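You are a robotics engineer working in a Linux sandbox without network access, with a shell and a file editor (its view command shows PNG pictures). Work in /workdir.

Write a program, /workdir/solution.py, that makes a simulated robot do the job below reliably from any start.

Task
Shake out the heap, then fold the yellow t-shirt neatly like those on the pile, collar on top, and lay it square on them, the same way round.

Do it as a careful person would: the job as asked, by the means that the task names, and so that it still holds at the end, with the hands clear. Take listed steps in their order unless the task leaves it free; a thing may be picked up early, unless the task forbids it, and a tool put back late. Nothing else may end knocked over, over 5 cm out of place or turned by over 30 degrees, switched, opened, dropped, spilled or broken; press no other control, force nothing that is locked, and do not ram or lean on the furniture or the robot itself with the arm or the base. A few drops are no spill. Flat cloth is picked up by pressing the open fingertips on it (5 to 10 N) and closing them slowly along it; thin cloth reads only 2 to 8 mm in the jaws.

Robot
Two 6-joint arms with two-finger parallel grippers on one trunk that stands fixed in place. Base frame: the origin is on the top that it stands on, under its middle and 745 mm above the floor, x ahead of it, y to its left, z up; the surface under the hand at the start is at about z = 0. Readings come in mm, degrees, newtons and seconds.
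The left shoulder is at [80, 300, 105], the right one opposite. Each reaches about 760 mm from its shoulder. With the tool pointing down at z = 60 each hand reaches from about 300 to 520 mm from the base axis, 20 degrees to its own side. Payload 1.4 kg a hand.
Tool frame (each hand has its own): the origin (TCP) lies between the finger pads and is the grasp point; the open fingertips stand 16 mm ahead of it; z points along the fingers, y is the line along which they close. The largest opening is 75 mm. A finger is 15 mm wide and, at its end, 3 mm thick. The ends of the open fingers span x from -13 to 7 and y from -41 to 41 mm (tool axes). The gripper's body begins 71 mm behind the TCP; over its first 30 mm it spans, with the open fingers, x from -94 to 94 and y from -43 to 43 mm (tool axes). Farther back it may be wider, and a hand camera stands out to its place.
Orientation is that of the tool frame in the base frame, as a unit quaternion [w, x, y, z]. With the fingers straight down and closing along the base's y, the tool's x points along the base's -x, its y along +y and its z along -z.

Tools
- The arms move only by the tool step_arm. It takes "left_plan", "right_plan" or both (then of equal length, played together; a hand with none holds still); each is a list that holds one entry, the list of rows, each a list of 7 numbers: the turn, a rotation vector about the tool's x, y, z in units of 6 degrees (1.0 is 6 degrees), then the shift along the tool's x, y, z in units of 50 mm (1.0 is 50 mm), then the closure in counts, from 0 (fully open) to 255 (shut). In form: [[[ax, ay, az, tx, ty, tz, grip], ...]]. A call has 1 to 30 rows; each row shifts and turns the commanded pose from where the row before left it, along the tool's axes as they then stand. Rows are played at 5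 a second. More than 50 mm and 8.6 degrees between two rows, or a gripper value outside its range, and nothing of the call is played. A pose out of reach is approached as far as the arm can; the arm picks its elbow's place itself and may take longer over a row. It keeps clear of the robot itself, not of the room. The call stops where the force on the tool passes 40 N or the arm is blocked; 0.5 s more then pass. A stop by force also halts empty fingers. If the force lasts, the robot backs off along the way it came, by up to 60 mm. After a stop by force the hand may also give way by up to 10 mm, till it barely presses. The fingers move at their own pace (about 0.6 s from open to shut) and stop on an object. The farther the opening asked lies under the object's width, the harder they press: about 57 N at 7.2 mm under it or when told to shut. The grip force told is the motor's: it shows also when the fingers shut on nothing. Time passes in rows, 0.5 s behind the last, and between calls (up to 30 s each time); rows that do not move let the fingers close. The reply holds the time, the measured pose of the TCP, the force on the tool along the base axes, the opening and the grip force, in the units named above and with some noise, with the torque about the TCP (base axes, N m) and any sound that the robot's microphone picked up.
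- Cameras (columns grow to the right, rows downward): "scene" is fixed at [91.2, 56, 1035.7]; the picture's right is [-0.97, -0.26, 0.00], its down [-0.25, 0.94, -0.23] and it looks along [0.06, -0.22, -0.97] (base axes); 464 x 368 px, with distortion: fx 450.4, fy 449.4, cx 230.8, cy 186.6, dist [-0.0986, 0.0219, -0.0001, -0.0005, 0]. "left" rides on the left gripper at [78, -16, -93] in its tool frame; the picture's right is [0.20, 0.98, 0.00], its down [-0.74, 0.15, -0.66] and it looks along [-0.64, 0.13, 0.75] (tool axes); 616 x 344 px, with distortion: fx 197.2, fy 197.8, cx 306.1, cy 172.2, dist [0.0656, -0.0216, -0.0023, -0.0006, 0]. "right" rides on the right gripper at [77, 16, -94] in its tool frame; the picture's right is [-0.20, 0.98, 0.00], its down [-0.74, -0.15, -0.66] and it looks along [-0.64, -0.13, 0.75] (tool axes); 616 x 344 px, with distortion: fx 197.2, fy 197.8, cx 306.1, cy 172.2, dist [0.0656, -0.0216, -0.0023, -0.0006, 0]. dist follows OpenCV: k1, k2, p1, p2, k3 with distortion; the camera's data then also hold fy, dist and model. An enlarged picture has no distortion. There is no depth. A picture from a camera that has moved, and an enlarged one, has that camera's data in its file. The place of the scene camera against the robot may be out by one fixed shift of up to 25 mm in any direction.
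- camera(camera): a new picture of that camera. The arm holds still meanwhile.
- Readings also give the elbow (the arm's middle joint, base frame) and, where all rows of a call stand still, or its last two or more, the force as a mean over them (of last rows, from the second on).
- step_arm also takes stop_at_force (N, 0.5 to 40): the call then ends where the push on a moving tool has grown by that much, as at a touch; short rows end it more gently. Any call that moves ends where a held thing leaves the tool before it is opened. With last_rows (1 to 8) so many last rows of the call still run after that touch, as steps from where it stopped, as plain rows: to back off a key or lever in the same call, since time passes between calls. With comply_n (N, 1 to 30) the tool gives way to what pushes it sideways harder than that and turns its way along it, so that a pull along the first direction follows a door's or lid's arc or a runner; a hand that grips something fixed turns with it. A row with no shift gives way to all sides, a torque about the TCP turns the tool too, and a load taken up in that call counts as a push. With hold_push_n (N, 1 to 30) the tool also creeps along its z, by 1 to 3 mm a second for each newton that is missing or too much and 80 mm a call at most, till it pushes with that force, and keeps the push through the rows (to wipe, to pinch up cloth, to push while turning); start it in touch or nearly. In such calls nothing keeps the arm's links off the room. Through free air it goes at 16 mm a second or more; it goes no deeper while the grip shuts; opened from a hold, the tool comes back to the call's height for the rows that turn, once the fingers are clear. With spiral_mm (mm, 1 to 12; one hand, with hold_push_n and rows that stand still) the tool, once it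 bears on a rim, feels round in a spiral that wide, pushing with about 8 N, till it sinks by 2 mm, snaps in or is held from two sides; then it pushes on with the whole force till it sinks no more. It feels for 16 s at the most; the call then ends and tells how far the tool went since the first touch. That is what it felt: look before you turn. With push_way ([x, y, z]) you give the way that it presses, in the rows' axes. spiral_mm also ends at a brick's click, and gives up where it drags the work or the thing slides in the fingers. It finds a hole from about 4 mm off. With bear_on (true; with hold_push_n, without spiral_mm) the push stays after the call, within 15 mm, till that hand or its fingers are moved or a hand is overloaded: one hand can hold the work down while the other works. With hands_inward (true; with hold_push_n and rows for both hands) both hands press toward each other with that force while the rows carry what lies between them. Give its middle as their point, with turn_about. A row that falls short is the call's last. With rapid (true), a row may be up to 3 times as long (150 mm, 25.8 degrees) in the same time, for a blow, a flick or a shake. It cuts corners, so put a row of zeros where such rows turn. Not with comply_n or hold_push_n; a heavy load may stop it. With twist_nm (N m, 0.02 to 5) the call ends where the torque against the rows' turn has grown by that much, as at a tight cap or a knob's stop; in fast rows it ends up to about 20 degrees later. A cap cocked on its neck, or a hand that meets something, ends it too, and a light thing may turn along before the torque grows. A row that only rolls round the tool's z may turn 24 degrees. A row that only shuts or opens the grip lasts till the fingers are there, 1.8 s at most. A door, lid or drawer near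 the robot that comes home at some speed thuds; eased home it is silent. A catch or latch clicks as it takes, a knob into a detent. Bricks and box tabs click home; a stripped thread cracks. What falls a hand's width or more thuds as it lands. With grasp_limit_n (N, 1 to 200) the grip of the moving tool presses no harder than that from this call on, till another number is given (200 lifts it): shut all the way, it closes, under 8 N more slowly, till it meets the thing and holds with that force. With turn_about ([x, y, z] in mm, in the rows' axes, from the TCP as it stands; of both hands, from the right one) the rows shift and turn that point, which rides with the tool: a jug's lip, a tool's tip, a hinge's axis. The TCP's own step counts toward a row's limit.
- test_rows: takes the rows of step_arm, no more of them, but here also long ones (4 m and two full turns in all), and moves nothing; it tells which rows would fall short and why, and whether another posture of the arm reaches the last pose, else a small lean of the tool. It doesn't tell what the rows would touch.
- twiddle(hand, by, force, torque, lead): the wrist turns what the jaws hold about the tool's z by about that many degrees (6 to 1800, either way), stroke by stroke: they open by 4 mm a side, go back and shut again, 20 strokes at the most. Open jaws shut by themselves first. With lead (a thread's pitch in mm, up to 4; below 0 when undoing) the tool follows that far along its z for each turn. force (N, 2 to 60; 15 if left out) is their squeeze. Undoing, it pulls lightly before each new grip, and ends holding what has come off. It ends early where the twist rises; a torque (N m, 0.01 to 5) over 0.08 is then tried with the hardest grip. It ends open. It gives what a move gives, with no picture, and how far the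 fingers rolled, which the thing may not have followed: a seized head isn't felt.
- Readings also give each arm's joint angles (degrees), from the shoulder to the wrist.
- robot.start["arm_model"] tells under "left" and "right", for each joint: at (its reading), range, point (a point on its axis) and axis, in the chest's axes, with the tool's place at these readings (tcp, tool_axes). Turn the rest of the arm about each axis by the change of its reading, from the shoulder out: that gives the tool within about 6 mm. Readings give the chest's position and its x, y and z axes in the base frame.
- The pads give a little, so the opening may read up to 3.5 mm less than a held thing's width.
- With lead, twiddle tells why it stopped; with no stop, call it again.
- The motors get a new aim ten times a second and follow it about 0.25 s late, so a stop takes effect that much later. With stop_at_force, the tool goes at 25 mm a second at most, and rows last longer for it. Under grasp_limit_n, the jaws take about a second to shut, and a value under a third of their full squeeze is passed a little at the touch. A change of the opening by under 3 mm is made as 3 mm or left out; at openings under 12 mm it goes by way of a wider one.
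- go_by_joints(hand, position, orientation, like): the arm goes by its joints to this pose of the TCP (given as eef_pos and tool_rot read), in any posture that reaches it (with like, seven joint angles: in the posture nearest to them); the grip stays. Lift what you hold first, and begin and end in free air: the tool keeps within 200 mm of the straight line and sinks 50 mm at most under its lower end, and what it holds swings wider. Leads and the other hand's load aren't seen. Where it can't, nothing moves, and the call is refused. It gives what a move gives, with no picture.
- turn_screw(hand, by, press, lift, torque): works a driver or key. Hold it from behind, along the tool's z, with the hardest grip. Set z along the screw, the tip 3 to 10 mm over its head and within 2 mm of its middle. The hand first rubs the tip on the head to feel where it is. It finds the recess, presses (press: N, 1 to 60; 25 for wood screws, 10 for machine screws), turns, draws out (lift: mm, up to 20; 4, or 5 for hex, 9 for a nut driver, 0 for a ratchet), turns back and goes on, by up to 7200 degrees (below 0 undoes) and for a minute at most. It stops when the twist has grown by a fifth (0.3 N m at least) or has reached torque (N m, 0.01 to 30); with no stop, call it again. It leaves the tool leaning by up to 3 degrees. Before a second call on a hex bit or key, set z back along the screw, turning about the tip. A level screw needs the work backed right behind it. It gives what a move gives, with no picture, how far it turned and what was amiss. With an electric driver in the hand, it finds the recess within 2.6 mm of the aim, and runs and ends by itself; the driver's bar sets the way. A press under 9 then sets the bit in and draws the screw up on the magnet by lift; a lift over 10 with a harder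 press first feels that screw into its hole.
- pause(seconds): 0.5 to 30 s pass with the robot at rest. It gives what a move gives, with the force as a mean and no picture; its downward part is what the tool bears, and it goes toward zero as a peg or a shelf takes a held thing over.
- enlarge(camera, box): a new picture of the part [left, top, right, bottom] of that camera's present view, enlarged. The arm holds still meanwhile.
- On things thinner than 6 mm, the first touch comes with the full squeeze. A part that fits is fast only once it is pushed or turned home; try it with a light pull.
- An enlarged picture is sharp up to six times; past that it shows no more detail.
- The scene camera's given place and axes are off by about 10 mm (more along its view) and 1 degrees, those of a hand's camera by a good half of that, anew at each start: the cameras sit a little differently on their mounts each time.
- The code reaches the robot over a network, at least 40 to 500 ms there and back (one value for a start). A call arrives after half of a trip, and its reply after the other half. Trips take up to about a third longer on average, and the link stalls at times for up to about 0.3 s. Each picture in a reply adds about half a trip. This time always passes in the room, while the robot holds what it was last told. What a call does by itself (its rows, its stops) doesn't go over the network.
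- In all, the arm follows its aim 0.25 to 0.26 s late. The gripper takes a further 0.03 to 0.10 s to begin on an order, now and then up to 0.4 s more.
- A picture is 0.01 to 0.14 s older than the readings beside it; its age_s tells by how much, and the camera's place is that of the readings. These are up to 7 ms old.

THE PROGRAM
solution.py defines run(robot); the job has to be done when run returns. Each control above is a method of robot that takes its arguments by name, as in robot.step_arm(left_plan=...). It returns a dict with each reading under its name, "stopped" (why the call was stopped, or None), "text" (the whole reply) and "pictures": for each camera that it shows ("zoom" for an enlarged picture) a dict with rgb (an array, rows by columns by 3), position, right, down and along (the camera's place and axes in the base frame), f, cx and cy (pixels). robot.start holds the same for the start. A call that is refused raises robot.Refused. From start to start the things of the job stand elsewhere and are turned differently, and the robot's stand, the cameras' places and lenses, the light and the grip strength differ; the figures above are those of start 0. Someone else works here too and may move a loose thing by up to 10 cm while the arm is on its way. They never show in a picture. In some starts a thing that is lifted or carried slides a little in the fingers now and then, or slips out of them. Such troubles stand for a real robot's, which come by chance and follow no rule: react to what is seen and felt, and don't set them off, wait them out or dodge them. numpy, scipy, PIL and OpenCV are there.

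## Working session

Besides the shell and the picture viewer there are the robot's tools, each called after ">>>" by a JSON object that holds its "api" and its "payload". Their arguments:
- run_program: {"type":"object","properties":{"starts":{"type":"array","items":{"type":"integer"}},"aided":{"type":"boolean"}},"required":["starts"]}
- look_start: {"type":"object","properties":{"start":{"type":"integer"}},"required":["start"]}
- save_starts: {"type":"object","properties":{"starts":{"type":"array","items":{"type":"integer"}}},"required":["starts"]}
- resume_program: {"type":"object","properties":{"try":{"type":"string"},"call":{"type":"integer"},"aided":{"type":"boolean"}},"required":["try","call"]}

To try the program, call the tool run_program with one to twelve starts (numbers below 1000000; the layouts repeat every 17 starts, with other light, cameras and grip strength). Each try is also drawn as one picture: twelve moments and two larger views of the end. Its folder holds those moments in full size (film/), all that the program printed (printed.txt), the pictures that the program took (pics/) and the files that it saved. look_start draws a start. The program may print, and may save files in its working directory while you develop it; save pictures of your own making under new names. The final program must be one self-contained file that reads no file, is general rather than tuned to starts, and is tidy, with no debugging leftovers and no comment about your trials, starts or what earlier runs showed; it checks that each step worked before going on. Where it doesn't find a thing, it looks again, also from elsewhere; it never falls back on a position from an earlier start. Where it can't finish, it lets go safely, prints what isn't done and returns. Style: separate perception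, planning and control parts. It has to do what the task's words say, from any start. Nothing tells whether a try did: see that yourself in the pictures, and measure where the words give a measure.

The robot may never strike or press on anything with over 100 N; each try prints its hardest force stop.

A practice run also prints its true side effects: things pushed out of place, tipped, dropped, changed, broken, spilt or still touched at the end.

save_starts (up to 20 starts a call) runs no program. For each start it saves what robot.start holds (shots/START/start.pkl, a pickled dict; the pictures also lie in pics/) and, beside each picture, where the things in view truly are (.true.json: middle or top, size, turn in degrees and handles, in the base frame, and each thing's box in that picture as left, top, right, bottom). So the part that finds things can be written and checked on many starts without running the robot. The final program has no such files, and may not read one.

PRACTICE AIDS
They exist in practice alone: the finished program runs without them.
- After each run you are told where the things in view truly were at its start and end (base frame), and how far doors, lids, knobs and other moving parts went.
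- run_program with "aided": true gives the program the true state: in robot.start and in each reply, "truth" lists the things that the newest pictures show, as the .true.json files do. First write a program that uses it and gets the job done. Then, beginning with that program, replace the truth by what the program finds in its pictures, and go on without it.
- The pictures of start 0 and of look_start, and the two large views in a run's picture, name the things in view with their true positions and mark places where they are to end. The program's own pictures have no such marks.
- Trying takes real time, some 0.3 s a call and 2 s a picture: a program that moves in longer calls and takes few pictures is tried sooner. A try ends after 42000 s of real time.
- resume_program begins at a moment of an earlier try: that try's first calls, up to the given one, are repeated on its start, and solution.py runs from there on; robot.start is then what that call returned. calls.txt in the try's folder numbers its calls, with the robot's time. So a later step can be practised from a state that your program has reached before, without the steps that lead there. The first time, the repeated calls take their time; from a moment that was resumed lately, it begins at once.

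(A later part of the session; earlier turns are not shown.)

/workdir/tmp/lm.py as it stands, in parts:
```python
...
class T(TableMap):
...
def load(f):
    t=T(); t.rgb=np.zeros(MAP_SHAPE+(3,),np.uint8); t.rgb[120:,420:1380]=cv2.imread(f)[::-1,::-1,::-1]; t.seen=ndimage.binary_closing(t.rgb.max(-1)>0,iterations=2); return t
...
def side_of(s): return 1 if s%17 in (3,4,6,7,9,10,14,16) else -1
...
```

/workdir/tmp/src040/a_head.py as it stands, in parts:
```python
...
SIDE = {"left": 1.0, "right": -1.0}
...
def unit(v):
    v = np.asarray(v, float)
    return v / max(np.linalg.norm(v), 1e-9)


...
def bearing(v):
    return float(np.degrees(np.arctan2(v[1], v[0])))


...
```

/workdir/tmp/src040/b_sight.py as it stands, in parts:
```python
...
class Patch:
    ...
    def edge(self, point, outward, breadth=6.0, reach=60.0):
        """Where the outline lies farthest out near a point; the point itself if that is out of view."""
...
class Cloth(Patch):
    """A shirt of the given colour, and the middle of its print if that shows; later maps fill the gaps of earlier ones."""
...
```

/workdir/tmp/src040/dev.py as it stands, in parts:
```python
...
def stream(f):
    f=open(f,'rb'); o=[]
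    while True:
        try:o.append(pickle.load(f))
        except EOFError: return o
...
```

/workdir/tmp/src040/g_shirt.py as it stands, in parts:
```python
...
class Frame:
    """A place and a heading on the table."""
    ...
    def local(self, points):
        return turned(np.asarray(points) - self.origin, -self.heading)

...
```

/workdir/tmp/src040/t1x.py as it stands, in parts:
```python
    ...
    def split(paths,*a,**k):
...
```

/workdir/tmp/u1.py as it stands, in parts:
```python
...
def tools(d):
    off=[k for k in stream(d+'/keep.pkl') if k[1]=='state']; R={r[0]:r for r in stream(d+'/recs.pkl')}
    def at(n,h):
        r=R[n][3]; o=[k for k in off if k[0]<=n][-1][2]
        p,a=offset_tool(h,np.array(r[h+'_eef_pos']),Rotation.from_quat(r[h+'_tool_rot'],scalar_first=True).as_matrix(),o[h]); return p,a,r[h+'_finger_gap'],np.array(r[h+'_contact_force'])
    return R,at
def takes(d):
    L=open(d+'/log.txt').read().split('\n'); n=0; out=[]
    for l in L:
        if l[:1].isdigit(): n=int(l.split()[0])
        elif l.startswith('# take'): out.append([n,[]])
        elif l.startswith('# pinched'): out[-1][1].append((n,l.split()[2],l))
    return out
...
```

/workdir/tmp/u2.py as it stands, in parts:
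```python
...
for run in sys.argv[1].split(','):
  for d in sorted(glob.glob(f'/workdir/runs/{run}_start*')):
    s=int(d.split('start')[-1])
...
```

View /workdir/tmp/a.png

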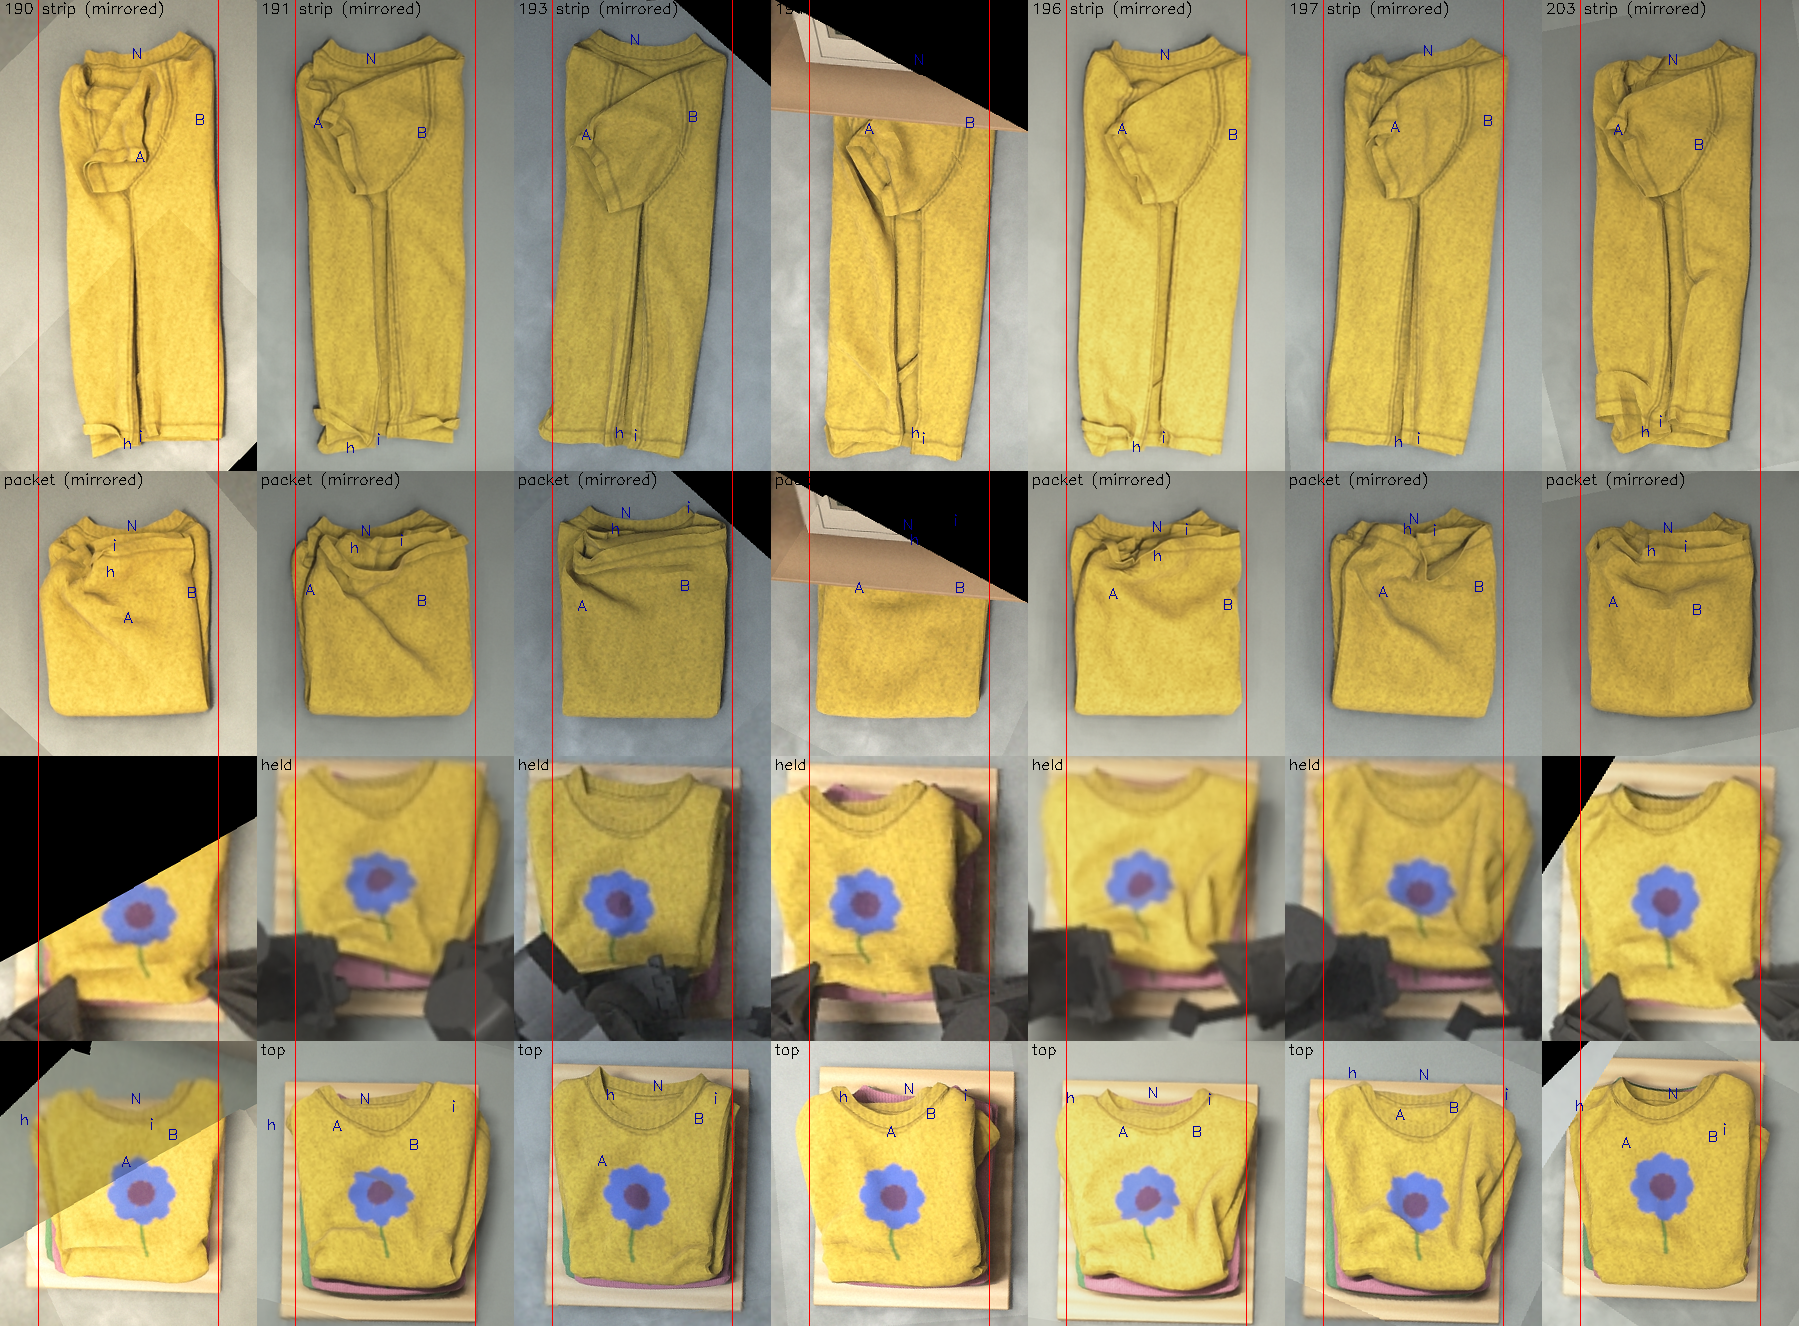

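```bash
cd /workdir/tmp; cat > w3.py <<'EOF'
# w3.py RUN starts: truth of the yellow shirt along T1, in the frame of the two hands
from u1 import *
for s in sys.argv[2].split(','):
    d=f'/workdir/runs/{sys.argv[1]}_start{s}'; R,at=tools(d); T=[t for t in takes(d) if ' Scoop 48' in t[1][0][2]][-1]; last=None; n0=T[1][-1][0]; print(s); seen=None
    for n in range(n0,n0+32):
        if n not in R: break
        r=R[n][3]
        if R[n][1]=='step_arm' and 'left_plan' in R[n][2] and 'right_plan' in R[n][2]: last=n
        y=[t for t in r.get('truth') or [] if 'yellow' in t['name']]
        if R[n][1] in('camera','enlarge') and y and last and last!=seen:
            seen=last; P=[at(last,h) for h in SIDE]; P=[p[0]+16*p[1][:,2] for p in P]; 
            if R[last][3]['left_finger_gap']>20: break
            m=(P[0]+P[1])/2; F=Frame(m[:2],bearing(P[0]-P[1])-90); q=np.array(y[0]['own_corners']+[y[0]['neck']])
            print('  t=%.1f z=%3.0f span %3.0f hd %4.0f'%(R[last][3]['time_s'],m[2],np.linalg.norm(P[0]-P[1]),F.heading),' '.join('%s(%4.0f %4.0f %4.0f)'%(k,*F.local(p[:2]),p[2]) for k,p in zip('hiABN',q)))
EOF
python w3.py 040 190,193,196,203,187,189,191,194,197; python - <<'EOF'
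import sys; sys.path.insert(0,'/workdir/src')
from dev import stream
M=stream('/workdir/runs/040_start193/maps.pkl'); print([m[3] for m in M if m[0][8:-4]=='top'][0])
EOF
ls ../runs/040_start193 | grep probe_5
```

```text
190
  t=397.2 z=  5 span 107 hd -266 h(-113   29   11) i(-140   21   21) A( -65    8   19) B( -91  -57    6) N(-162    7    2)
  t=400.6 z=284 span 131 hd -258 h(   2  101  116) i(   8  -48  118) A(   6  -26  193) B(  27  -63  180) N(  30  -27  113)
  t=404.5 z=277 span 122 hd   16 h(  -3  111  109) i( -20  -18  105) A( -23   -1  183) B(  -0  -38  154) N(   7   -5  105)
  t=406.9 z=148 span 121 hd   16 h(  59  113   18) i(  68  -19   56) A(  43   13   64) B(  83  -37   59) N( 101    1   13)
  t=409.1 z= 71 span 121 hd   18 h( 144  115   50) i( 135  -23   66) A(  97    8   55) B( 123  -41   76) N( 161   -3   53)
193
  t=464.5 z=  5 span 106 hd   89 h(-158   46    3) i(-183  -34   11) A( -74   71   17) B(-102  -32   15) N(-175   37    2)
  t=469.0 z=284 span 113 hd -261 h(  -8   36  103) i(  14  -53  114) A(  -6   56  190) B(  24  -58  179) N(  51  -15  108)
  t=474.6 z=280 span 113 hd   22 h( -29   27   96) i( -21  -67  109) A( -15   31  180) B(  -1  -56  140) N( -15  -29  101)
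  t=478.3 z=154 span 115 hd   22 h(  89   35   10) i(  89  -64   10) A(  55   44   68) B(  95  -48   36) N( 110  -10    2)
  t=481.6 z= 72 span 112 hd   21 h( 169   43   55) i( 167  -71   56) A(  98   49   64) B( 146  -51   65) N( 180   -7   51)
196
  t=411.9 z=  6 span 101 hd -270 h(-135   15    8) i(-158  -20    9) A( -88   55   16) B( -81  -62   12) N(-161   14    2)
  t=416.1 z=283 span 124 hd -260 h(  -9   57   91) i(  15  -82  115) A(  -2   12  145) B(  22  -63  176) N(  28  -22  105)
  t=421.2 z=279 span 106 hd    8 h( -10   75   88) i(   4  -50  112) A( -16   27  148) B(   0  -43  167) N(   0   -8  108)
  t=425.1 z=149 span 109 hd    6 h(  76   94   20) i(  90  -60   29) A(  64   30   54) B(  82  -41   62) N( 104   -0   13)
  t=428.8 z= 71 span 107 hd    4 h( 158  107   52) i( 166  -43   57) A( 126   48   73) B( 131  -29   71) N( 168   21   51)
203
  t=406.7 z=  4 span 105 hd -268 h(-130   41    9) i(-136   -1   18) A( -73   70   19) B( -73  -15   18) N(-155   25    2)
  t=411.1 z=281 span 121 hd -264 h(  -7   62  104) i(  -5  -76  139) A( -16   21  152) B(   2  -57  204) N(  22  -41  114)
  t=415.6 z=279 span 123 hd   17 h(  -8   92  104) i( -15  -51  130) A( -21   35  154) B(  -7  -44  178) N(  24  -20  110)
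  t=418.8 z=150 span 124 hd   14 h(  76   95   16) i(  70  -54   48) A(  69   50   53) B(  75  -40   55) N( 104    1   11)
  t=421.5 z= 75 span 119 hd   13 h( 155  107   49) i( 137  -50   68) A( 117   55   65) B( 129  -35   76) N( 171   11   51)
187
  t=441.6 z=  3 span 107 hd   14 h( 161  -24    7) i( 141   39   24) A(  51  -31   19) B( 100   46    9) N( 175   27  -16)
  t=445.4 z=277 span 114 hd   12 h(  40  -25  112) i(  30   36  142) A(  14  -28  220) B(  11   46  164) N(   9   34   80)
  t=451.0 z=271 span 121 hd   19 h(  32  -67  126) i(  15   56   84) A(   4  -41  161) B( -18   15  152) N( -36  -29   81)
  t=454.9 z=155 span 140 hd  -11 h( -69  -89   14) i( -54   40   51) A( -23  -20   72) B( -85   25   44) N(-116   24    8)
  t=458.5 z= 76 span 148 hd  -10 h(-140 -110   54) i(-124   29   55) A( -73  -38   60) B(-139    7   57) N(-188    3   45)
189
  t=458.5 z=277 span 104 hd   -3 h(  15  -19  125) i(  42   42  139) A(  -8  -20  180) B(  -8   18  173) N(  -3   24   95)
  t=461.5 z=270 span 107 hd   -2 h(  24  -37  115) i(  48   40  126) A(  -8  -26  169) B(   4    7  161) N(   9    9   83)
  t=463.8 z=152 span 113 hd   -7 h( -78  -26   45) i( -49   56   51) A( -60  -19   76) B( -54    9   57) N(-104   13   10)
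  t=465.9 z= 75 span 116 hd   -9 h(-138  -29   69) i(-113   63   54) A( -96  -22   79) B(-111   13   71) N(-173   11   51)
191
  t=393.3 z=  3 span 106 hd   85 h(-141   30    5) i(-142  -28   15) A( -99   76   17) B( -77  -37   11) N(-156   13    2)
  t=401.6 z= 72 span 117 hd   17 h( 138  123   51) i( 155  -70   60) A( 137   55   63) B( 115  -23   61) N( 162   27   57)
194
  t=405.2 z=  5 span 102 hd   89 h(-150   -7    9) i(-169  -55   13) A( -99   50   21) B( -99  -55    5) N(-166   -0    2)
  t=414.5 z= 73 span 113 hd   18 h( 166   67   54) i( 170  -65   59) A( 130   15   58) B( 149  -25   63) N( 176   -2   55)
197
  t=437.5 z=  6 span 103 hd   88 h(-155   16   11) i(-153  -17    6) A( -89   40   15) B( -93  -59    5) N(-164    9    3)
  t=445.6 z= 72 span 114 hd   14 h( 189   76   61) i( 169  -91   55) A( 146   24   54) B( 154  -31   60) N( 187    0   54)
[{'name': 'yellow t-shirt', 'centre': [417.0, 137.0, 63.0], 'corners': [[305.0, 172.0, 77.0], [355.0, 31.0, 71.0], [542.0, 85.0, 67.0], [481.0, 260.0, 58.0]], 'top_z': 90.0, 'own_corners': [[491.0, 215.0, 56.0], [530.0, 108.0, 56.0], [423.0, 195.0, 65.0], [503.0, 119.0, 65.0]], 'lies_open': 0.26, 'neck': [519.0, 172.0, 51.0]}, {'name': 'folded green t-shirt', 'centre': [423.0, 149.0, 18.0], 'size': [189.0, 229.0, 21.0], 'yaw': -72.0, 'tilt': 0, 'foot_top_z': [6.0, 30.0]}, {'name': 'folded pink t-shirt', 'centre': [419.0, 136.0, 39.0], 'size': [189.0, 229.0, 21.0], 'yaw': -69.0, 'tilt': 0, 'foot_top_z': [29.0, 50.0]}, {'name': 'shirt board', 'centre': [417.0, 147.0, 4.0], 'size': [220.0, 270.0, 8.0], 'yaw': -71.0, 'tilt': 0, 'foot_top_z': [0.0, 8.0]}]
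probe_5_held_left.jpg
probe_5_held_right.jpg
probe_5_opened_left.jpg
probe_5_opened_right.jpg
probe_5_pinched_left.jpg
probe_5_pinched_right.jpg
probe_5_pushed_left.jpg
probe_5_pushed_right.jpg
probe_5_way0_left.jpg
probe_5_way0_right.jpg
probe_5_way1_left.jpg
probe_5_way1_right.jpg
probe_5_way2_left.jpg
probe_5_way2_right.jpg
```

```bash
cd /workdir/tmp; python - <<'EOF'
import cv2,numpy as np
rows=[]
for s in (196,203):
    for h in ('left','right'):
        rows.append(np.hstack([cv2.resize(cv2.imread(f'../runs/040_start{s}/probe_5_{n}_{h}.jpg'),None,fx=.7,fy=.7) for n in ('pinched','way0','way1','held')]))
cv2.imwrite('a.png',np.vstack(rows))
EOF
```

```text
(no output)
```

View /workdir/tmp/a.png

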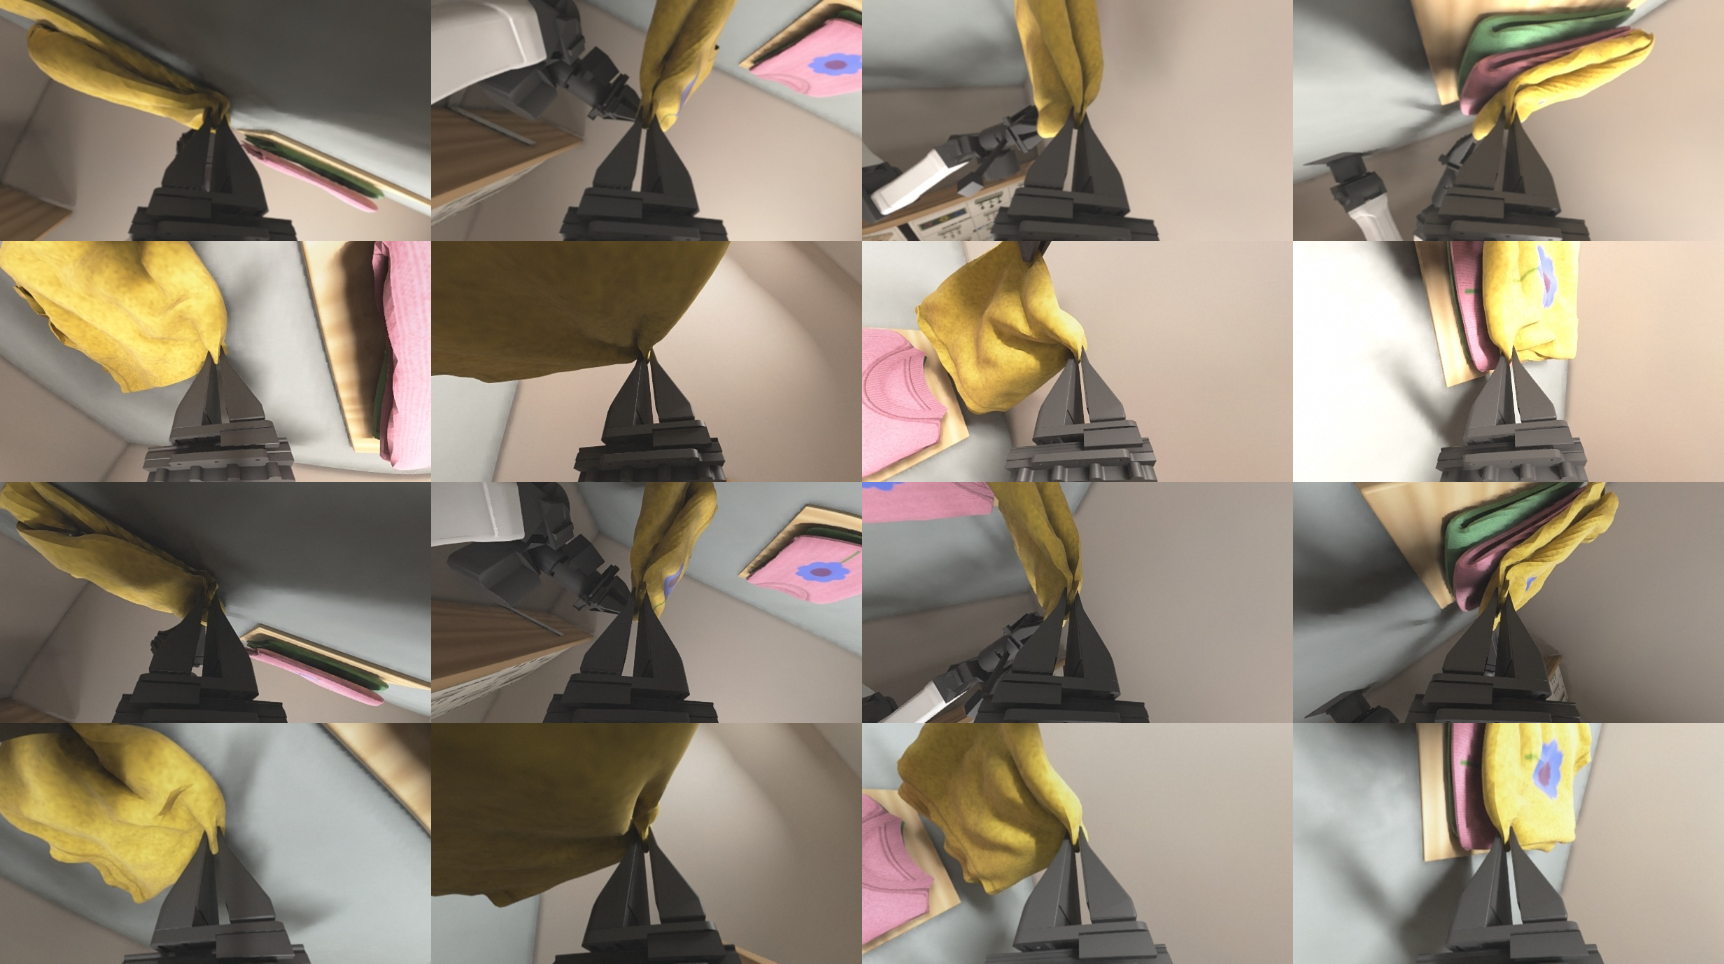

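```bash
cd /workdir/tmp; python u1.py 040 190,191,193,194,196,197,203,187,189,192,199 t1 1.9 > /dev/null
```

```text
  File "/workdir/tmp/u1.py", line 45, in <module>
    cv2.imwrite('a.png',np.vstack([np.hstack(ims[i:i+n]) for i in range(0,len(ims),n)]))
                                   ~~~~~~~~~^^^^^^^^^^^^
    return _nx.concatenate(arrs, 1, dtype=dtype, casting=casting)
           ~~~~~~~~~~~~~~~^^^^^^^^^^^^^^^^^^^^^^^^^^^^^^^^^^^^^^^
ValueError: all the input array dimensions except for the concatenation axis must match exactly, but along dimension 0, the array at index 0 has size 437 and the array at index 3 has size 304
```

View /workdir/tmp/a.png

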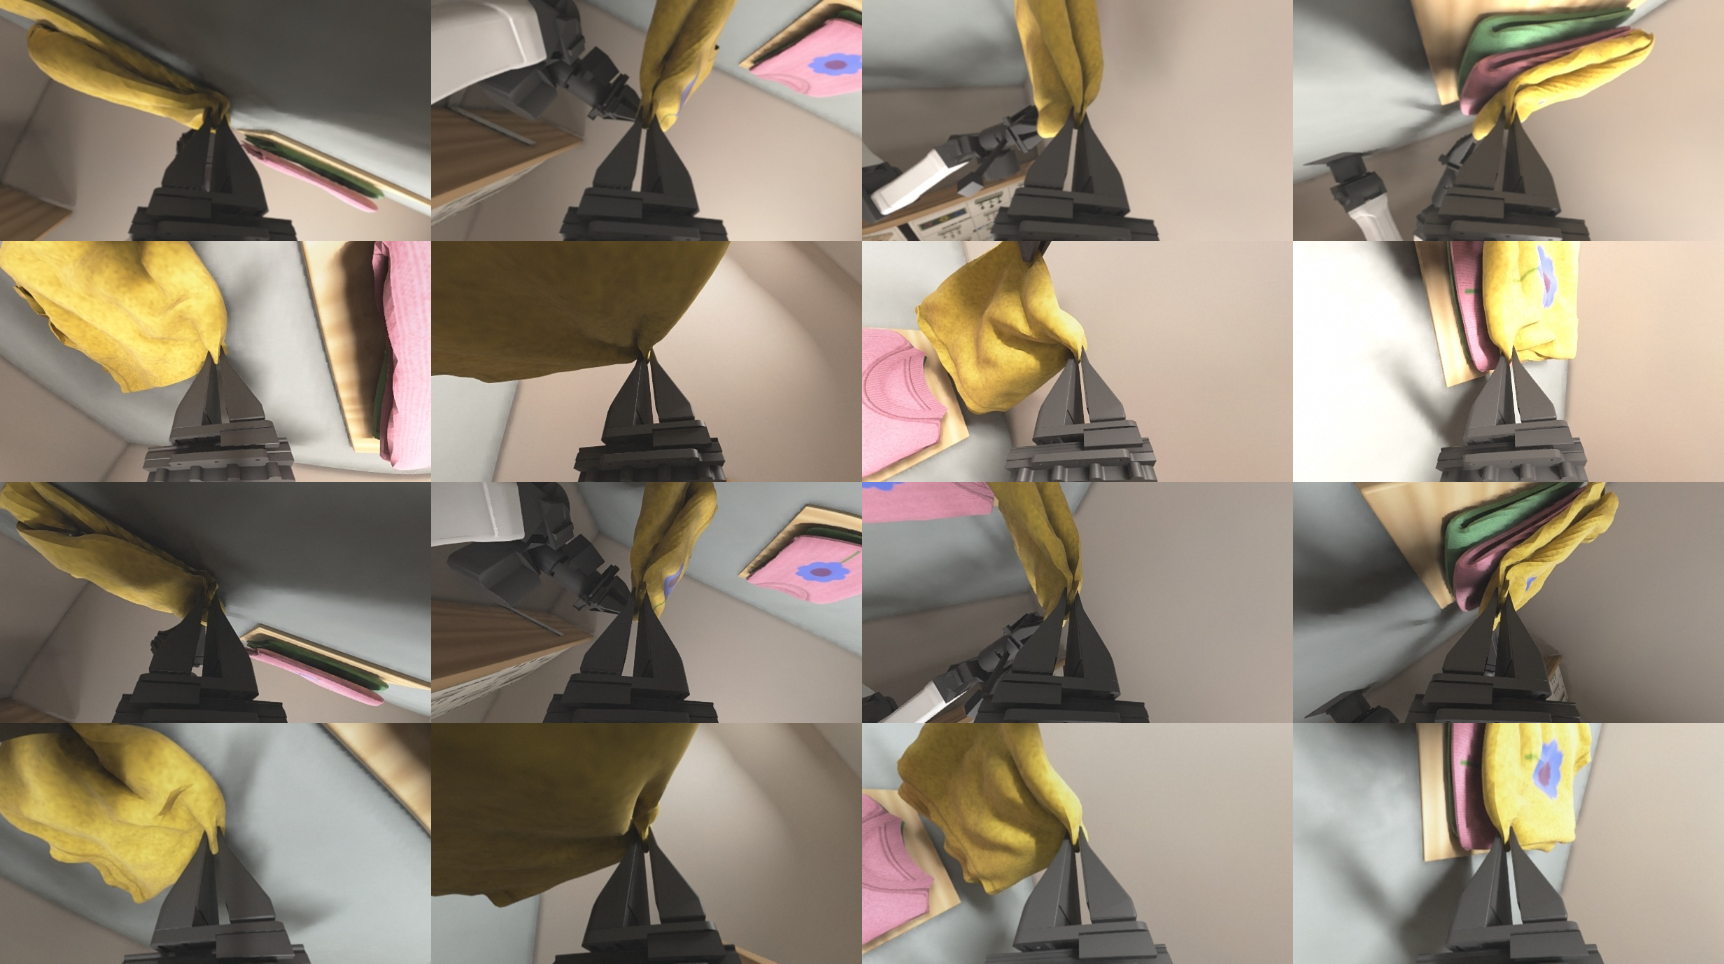

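```bash
cd /workdir/tmp; python u1.py 040 190,191,193,194,196,197,203,203 t1 1.9 > /dev/null
```

```text
(no output)
```

View /workdir/tmp/a.png

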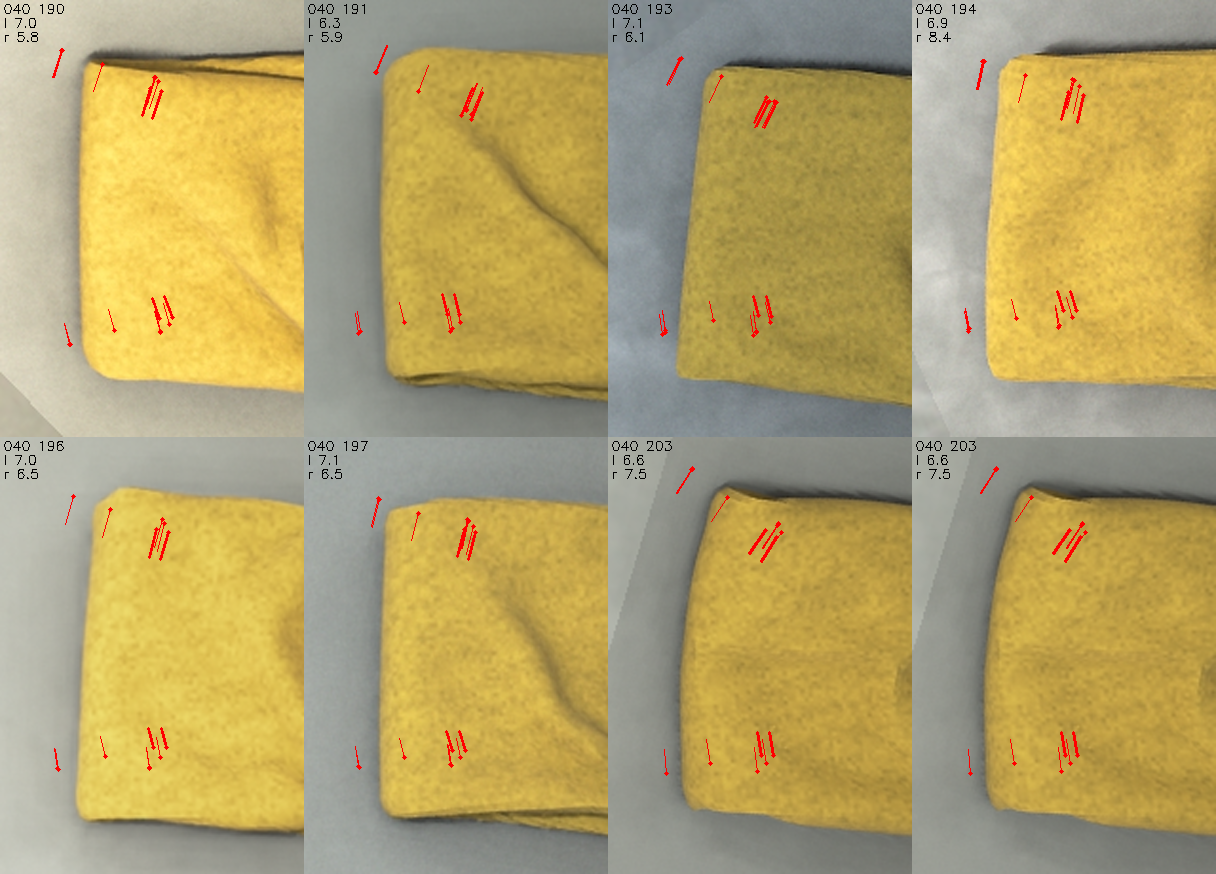

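```bash
cd /workdir/tmp; ls -d ../runs/037_* ../runs/036_* | sed 's/.*runs.//' | tr '\n' ' '; python q1.py 038 178,181,185,037/158,037/165,037/153,040/189 0.95
```

```text
036_start145 037_start153 037_start154 037_start156 037_start157 037_start158 037_start159 037_start160 037_start162 037_start163 037_start165 037_start167 037_start169 
```

View /workdir/tmp/a.png

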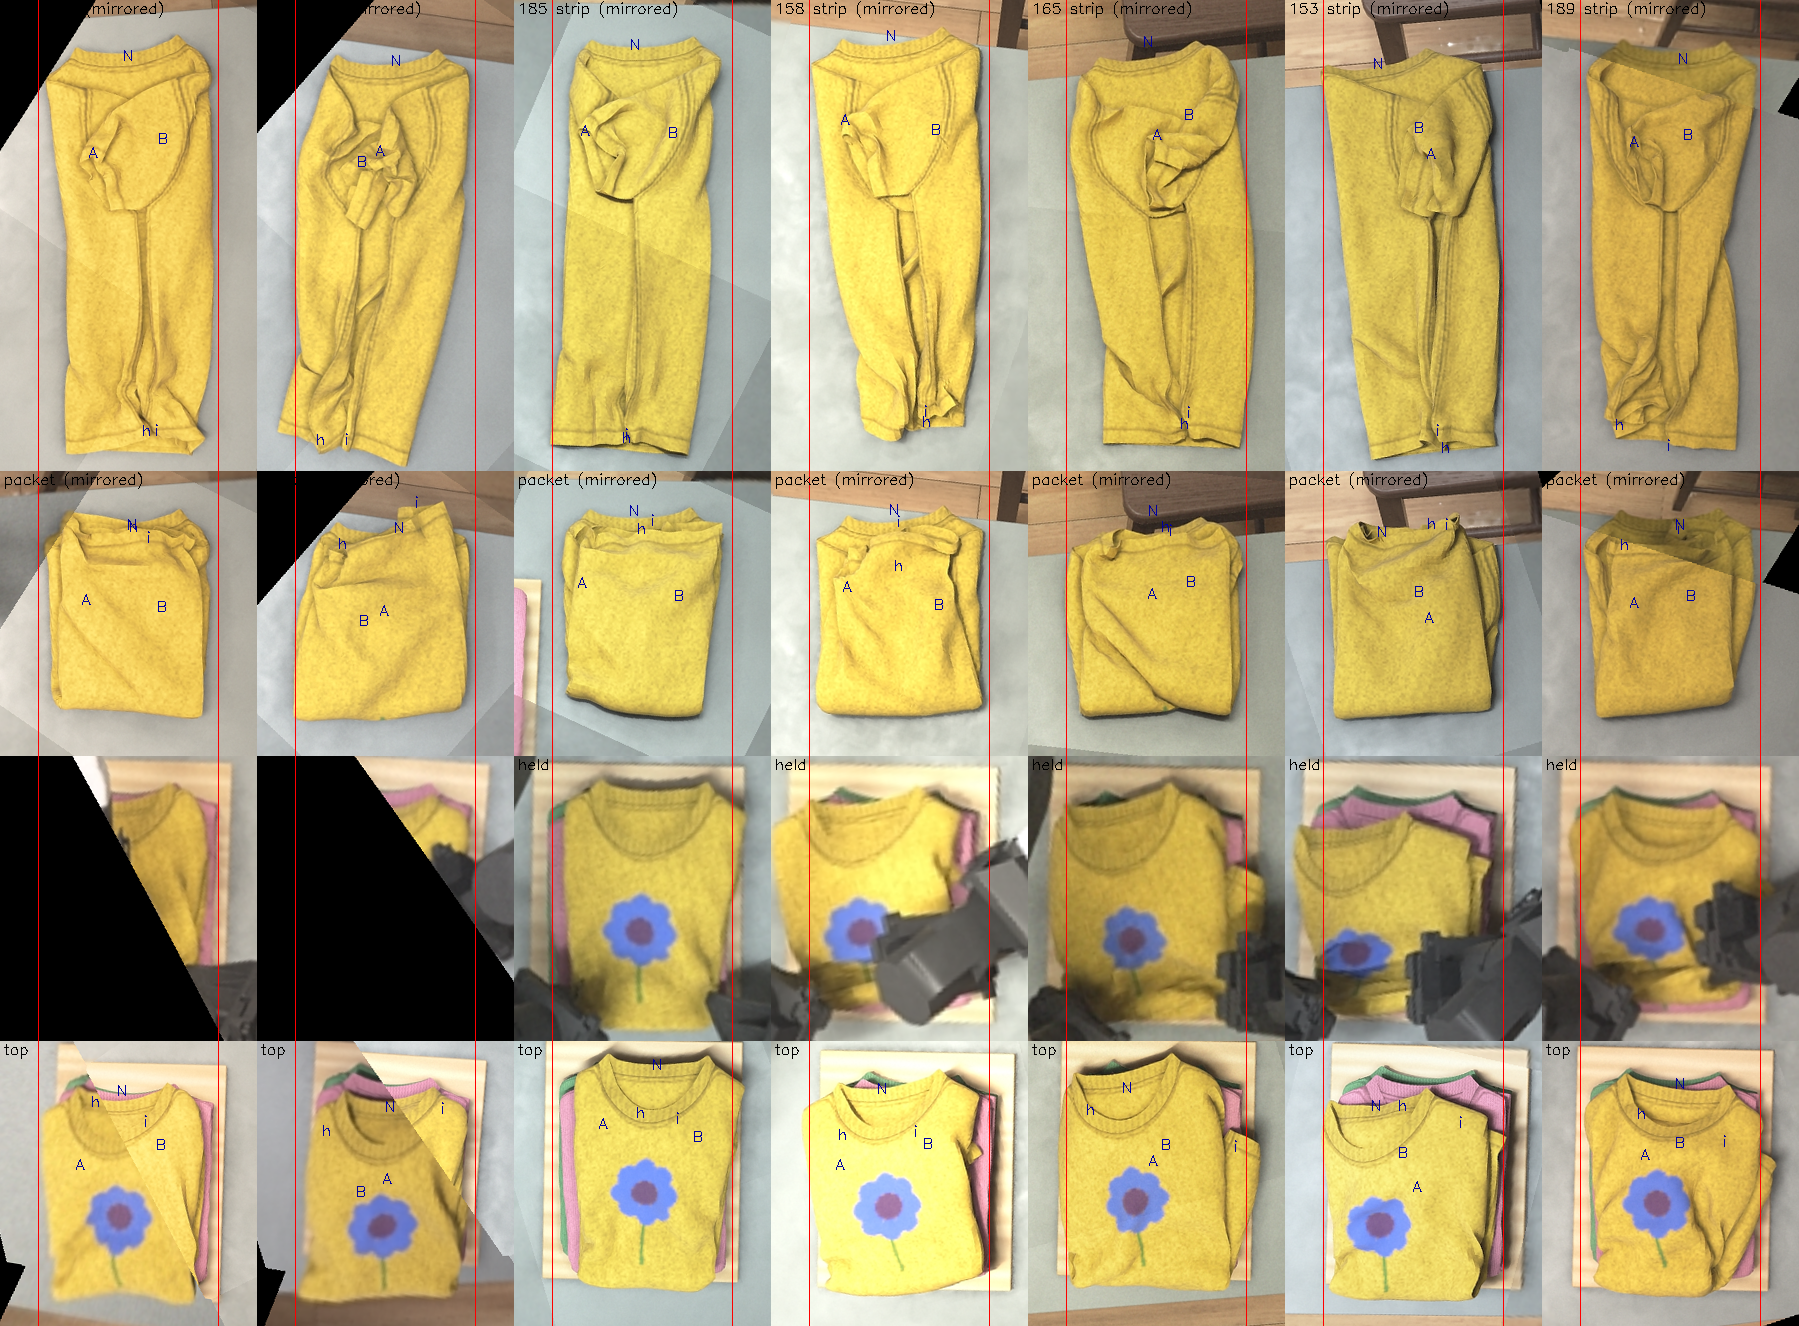

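```bash
cd /workdir/tmp; cat > w4.py <<'EOF'
# hem spreading in T1 against the hold
from u1 import *
Y=lambda m:(lambda y:np.array(y[0]['own_corners']+[y[0]['neck']]) if y else None)([t for t in m[3] or [] if 'yellow' in t['name']])
for run in sys.argv[1].split(','):
  for d in sorted(glob.glob(f'/workdir/runs/{run}_start*'),key=lambda d:side_of(int(d.split('start')[1].split('_')[0]))):
    try:
        s=int(d.split('start')[1].split('_')[0]); R,at=tools(d); M=stream(d+'/maps.pkl'); tp=[m for m in M if m[0][8:-4]=='top'][0]; nt=int(tp[0][4:7])
        T=[t for t in takes(d) if ' Scoop 48' in t[1][0][2] and t[0]<nt][-1]; n0=T[1][-1][0]; hm=[m for m in M if m[0][8:-4]=='half' and int(m[0][4:7])<=n0][-1]
    except (IndexError,FileNotFoundError): continue
    tip=lambda n,h:(lambda p:p[0]+16*p[1][:,2]-2.5*p[1][:,0])(at(n,h))
    P0=[tip(n0,h) for h in SIDE]; n1=[n for n in range(n0+1,nt) if R[n][1]=='step_arm' and R[n][3]['left_finger_gap']<14 and R[n][3]['right_finger_gap']<14][-1]
    n1=[n for n in range(n0+1,n1+1) if R[n][1]=='step_arm' and 'left_plan' in R[n][2] and 'right_plan' in R[n][2] and R[n][3]['left_finger_gap']<14][-1]; P1=[tip(n1,h) for h in SIDE]
    c=Cloth([load(d+'/'+hm[0])]); w=unit(P0[0]-P0[1])[:2]; ears=[np.linalg.norm(c.edge(P0[k][:2]+g*w*20,g*w,4.,45.)-P0[k][:2]) for k,g in ((0,1),(1,-1))]
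    w1=unit(P1[0]-P1[1])[:2]; q0,q1=Y(hm),Y(tp); m0,m1=(P0[0]+P0[1])/2,(P1[0]+P1[1])/2; a=(q0-m0)[:,:2]@w; b=(q1-m1)[:,:2]@w1
    g=1 if side_of(s)>0 else -1
    print(run,s,'LR'[g<0],'ears first/second %3.0f %3.0f'%tuple(ears[::g]),'span %3.0f -> %+3.0f'%(np.linalg.norm(P0[0]-P0[1]),np.linalg.norm(P1[0]-P1[1])-np.linalg.norm(P0[0]-P0[1])),'gaps',[R[n1][3][h+'_finger_gap'] for h in SIDE][::g],len(T[1]),'h %4.0f %+4.0f  i %4.0f %+4.0f  A %+4.0f B %+4.0f N %3.0f %+4.0f'%tuple(g*x for x in(a[0],b[0]-a[0],a[1],b[1]-a[1],b[2]-a[2],b[3]-a[3],a[4],b[4]-a[4])))
EOF
python w4.py 029,035,036,037,038,040
```

```text
029 136 R ears first/second  23  35 span 115 ->  +4 gaps [7.8, 6.8] 2 h    2  +41  i  -20  -19  A  +12 B  +10 N  -1   +6
029 138 R ears first/second  30  35 span 120 ->  +1 gaps [6.4, 6.2] 2 h   26  +38  i  -22  -45  A   +1 B   +4 N -11   +3
029 137 R ears first/second  28  36 span 118 ->  +2 gaps [7.8, 4.7] 2 h   27   +5  i  -45   +1  A  +22 B   -4 N   6  -20
029 149 R ears first/second  22  27 span 118 ->  +1 gaps [6.8, 6.1] 2 h   30   +0  i  -13   +9  A   +3 B   +2 N  23   +1
029 141 R ears first/second  28  36 span 119 ->  +2 gaps [7.0, 7.8] 2 h   15  +36  i  -12   -1  A   +6 B   -1 N  -4   -4
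029 143 L ears first/second  33  23 span 127 ->  -7 gaps [6.3, 6.1] 2 h   19   -3  i  -27  -54  A  -30 B  -10 N  -3  -26
029 150 L ears first/second  29  22 span 124 ->  -9 gaps [2.8, 4.9] 2 h   47  +31  i  -57  -38  A  -29 B  +28 N  -7  -31
029 139 L ears first/second  32  18 span 134 ->  -8 gaps [4.2, 6.0] 2 h   19  +45  i  -49  -28  A  -24 B  +24 N   6  -10
029 146 L ears first/second  25  18 span 125 ->  -2 gaps [4.7, 4.7] 2 h   23  +29  i  -13  -41  A   -8 B  +30 N -14  +10
029 140 L ears first/second  33  20 span 119 ->  +4 gaps [4.8, 7.1] 2 h   53   +5  i  -77  -38  A  -20 B  +11 N -22   -7
029 145 L ears first/second  29  27 span 123 ->  +1 gaps [4.6, 6.3] 2 h   16  +38  i  -53   -9  A  +14 B  +30 N  -7  +15
037 158 R ears first/second  23  28 span 120 -> +13 gaps [5.9, 5.6] 2 h   -5  +63  i  -11  -12  A  +11 B  +15 N  -3  +19
037 153 R ears first/second  19  20 span 126 -> +12 gaps [7.0, 5.4] 3 h  -22  +35  i  -40  -10  A  +16 B  +20 N  32  +10
037 154 R ears first/second  23  24 span 124 -> +12 gaps [6.5, 4.7] 2 h  -22  +31  i   -4  +11  A   -4 B   +4 N  -5  +14
037 165 R ears first/second  23  24 span 126 -> +18 gaps [6.8, 3.6] 3 h   -1  +74  i   -9  -75  A   -5 B  +22 N  15  +20
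037 157 L ears first/second  27  15 span 129 ->  +8 gaps [4.6, 4.1] 2 h    6  +40  i  -36  -50  A   -2 B  +23 N   6   +5
037 159 L ears first/second  29  18 span 128 ->  -5 gaps [6.1, 3.8] 3 h   33   -3  i  -40  -40  A  -20 B   -2 N  29  -15
037 167 L ears first/second  26  21 span 123 ->  +3 gaps [3.5, 5.9] 3 h   57  +30  i   -4  -39  A  -25 B   +8 N  29  -43
037 169 L ears first/second  27   9 span 130 -> +10 gaps [2.5, 4.2] 3 h   15  +43  i  -32  -38  A  -59 B  +89 N  27  -55
037 162 L ears first/second  28  20 span 123 ->  +7 gaps [7.6, 4.4] 2 h   -1  +45  i  -91   +8  A   -2 B  +41 N   9  +24
037 160 L ears first/second  30  19 span 129 ->  +9 gaps [6.7, 6.8] 2 h   -6  +40  i  -49  -30  A  -36 B  +18 N   9   -9
037 156 L ears first/second  28  22 span 127 -> +10 gaps [4.6, 5.6] 2 h   -9  +80  i  -44  -50  A  -16 B   +6 N  -3   +2
038 178 R ears first/second  18  26 span 119 ->  +7 gaps [7.0, 5.3] 2 h   13  +31  i   -8   -5  A   +2 B   -0 N  15   +2
038 185 R ears first/second   8  12 span 126 -> +12 gaps [2.9, 4.2] 3 h   10   +3  i   -3  -27  A  -14 B  -11 N  21  -23
038 172 R ears first/second  21  20 span 127 -> +14 gaps [4.9, 2.7] 3 h   20  +16  i    1  -63  A  -15 B   +6 N -10   +8
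038 181 R ears first/second  31  33 span 118 -> +10 gaps [6.7, 5.4] 2 h   42  +21  i  -38  -24  A   +1 B   +7 N -17  +13
038 177 L ears first/second  21  11 span 130 -> +12 gaps [3.1, 3.9] 4 h   13  +68  i  -50  -46  A  -51 B  +34 N  -4  -79
038 184 L ears first/second  19  19 span 119 ->  +6 gaps [5.8, 6.2] 3 h   33   -4  i  -17  -31  A  -26 B  -12 N   6  -52
038 179 L ears first/second  23  25 span 115 ->  +5 gaps [5.0, 4.8] 3 h   37  +49  i    1  -17  A   -9 B   +4 N   2  -11
038 186 L ears first/second   5   6 span 144 ->  +6 gaps [4.1, 3.8] 3 h    9  +75  i  -35  -29  A  -48 B  +39 N -21  -23
038 174 L ears first/second  24  20 span 125 ->  +6 gaps [5.2, 5.5] 2 h    4  +43  i  -17  -61  A  -22 B  +16 N  -7  -22
038 176 L ears first/second  24  22 span 120 ->  +8 gaps [6.8, 5.9] 3 h   30  +12  i   -5  -52  A  -23 B  -15 N  24  -46
038 173 L ears first/second  22  14 span 136 -> +10 gaps [4.2, 4.2] 3 h   35  +29  i  -38  -49  A  -24 B   -4 N  12  -20
040 187 R ears first/second  29  50 span 102 -> +42 gaps [6.1, 7.3] 2 h   21  +88  i  -42  +15  A  +12 B  +47 N -29  +32
040 189 R ears first/second  19  25 span 107 ->  +5 gaps [6.2, 4.7] 3 h   37  -11  i  -23  -41  A   -6 B  +16 N -21   +7
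040 199 R ears first/second  31  41 span 112 ->  +9 gaps [7.3, 5.2] 2 h   37  +15  i   15  -68  A  -13 B   -6 N -13  -12
040 192 R ears first/second  21  44 span 111 -> +17 gaps [7.0, 6.4] 2 h   18  +39  i    5  -52  A  -20 B  +16 N  -3  +12
040 203 L ears first/second  38  27 span 105 -> +14 gaps [6.2, 6.8] 2 h   39  +66  i    2  -52  A  -19 B  -21 N  26  -17
040 193 L ears first/second  42  24 span 103 ->  +5 gaps [6.5, 5.0] 2 h   53  -11  i  -24  -48  A  -31 B  -27 N  45  -53
040 190 L ears first/second  39  24 span 108 -> +13 gaps [6.4, 5.1] 2 h   30  +84  i   23  -47  A   -2 B  +14 N   9  -14
040 191 L ears first/second  43  28 span 107 -> +11 gaps [5.9, 4.8] 2 h   29  +96  i  -24  -46  A  -24 B  +11 N  15  +12
040 197 L ears first/second  41  24 span 104 -> +10 gaps [6.5, 5.1] 2 h   20  +55  i  -12  -79  A  -19 B  +24 N  15  -14
040 194 L ears first/second  42  28 span 102 -> +11 gaps [6.7, 7.6] 2 h   -4  +70  i  -50  -16  A  -36 B  +28 N   4   -6
040 196 L ears first/second  44  29 span 102 ->  +5 gaps [6.7, 5.0] 2 h   17  +90  i  -15  -28  A  -12 B  +31 N  19   +2
```

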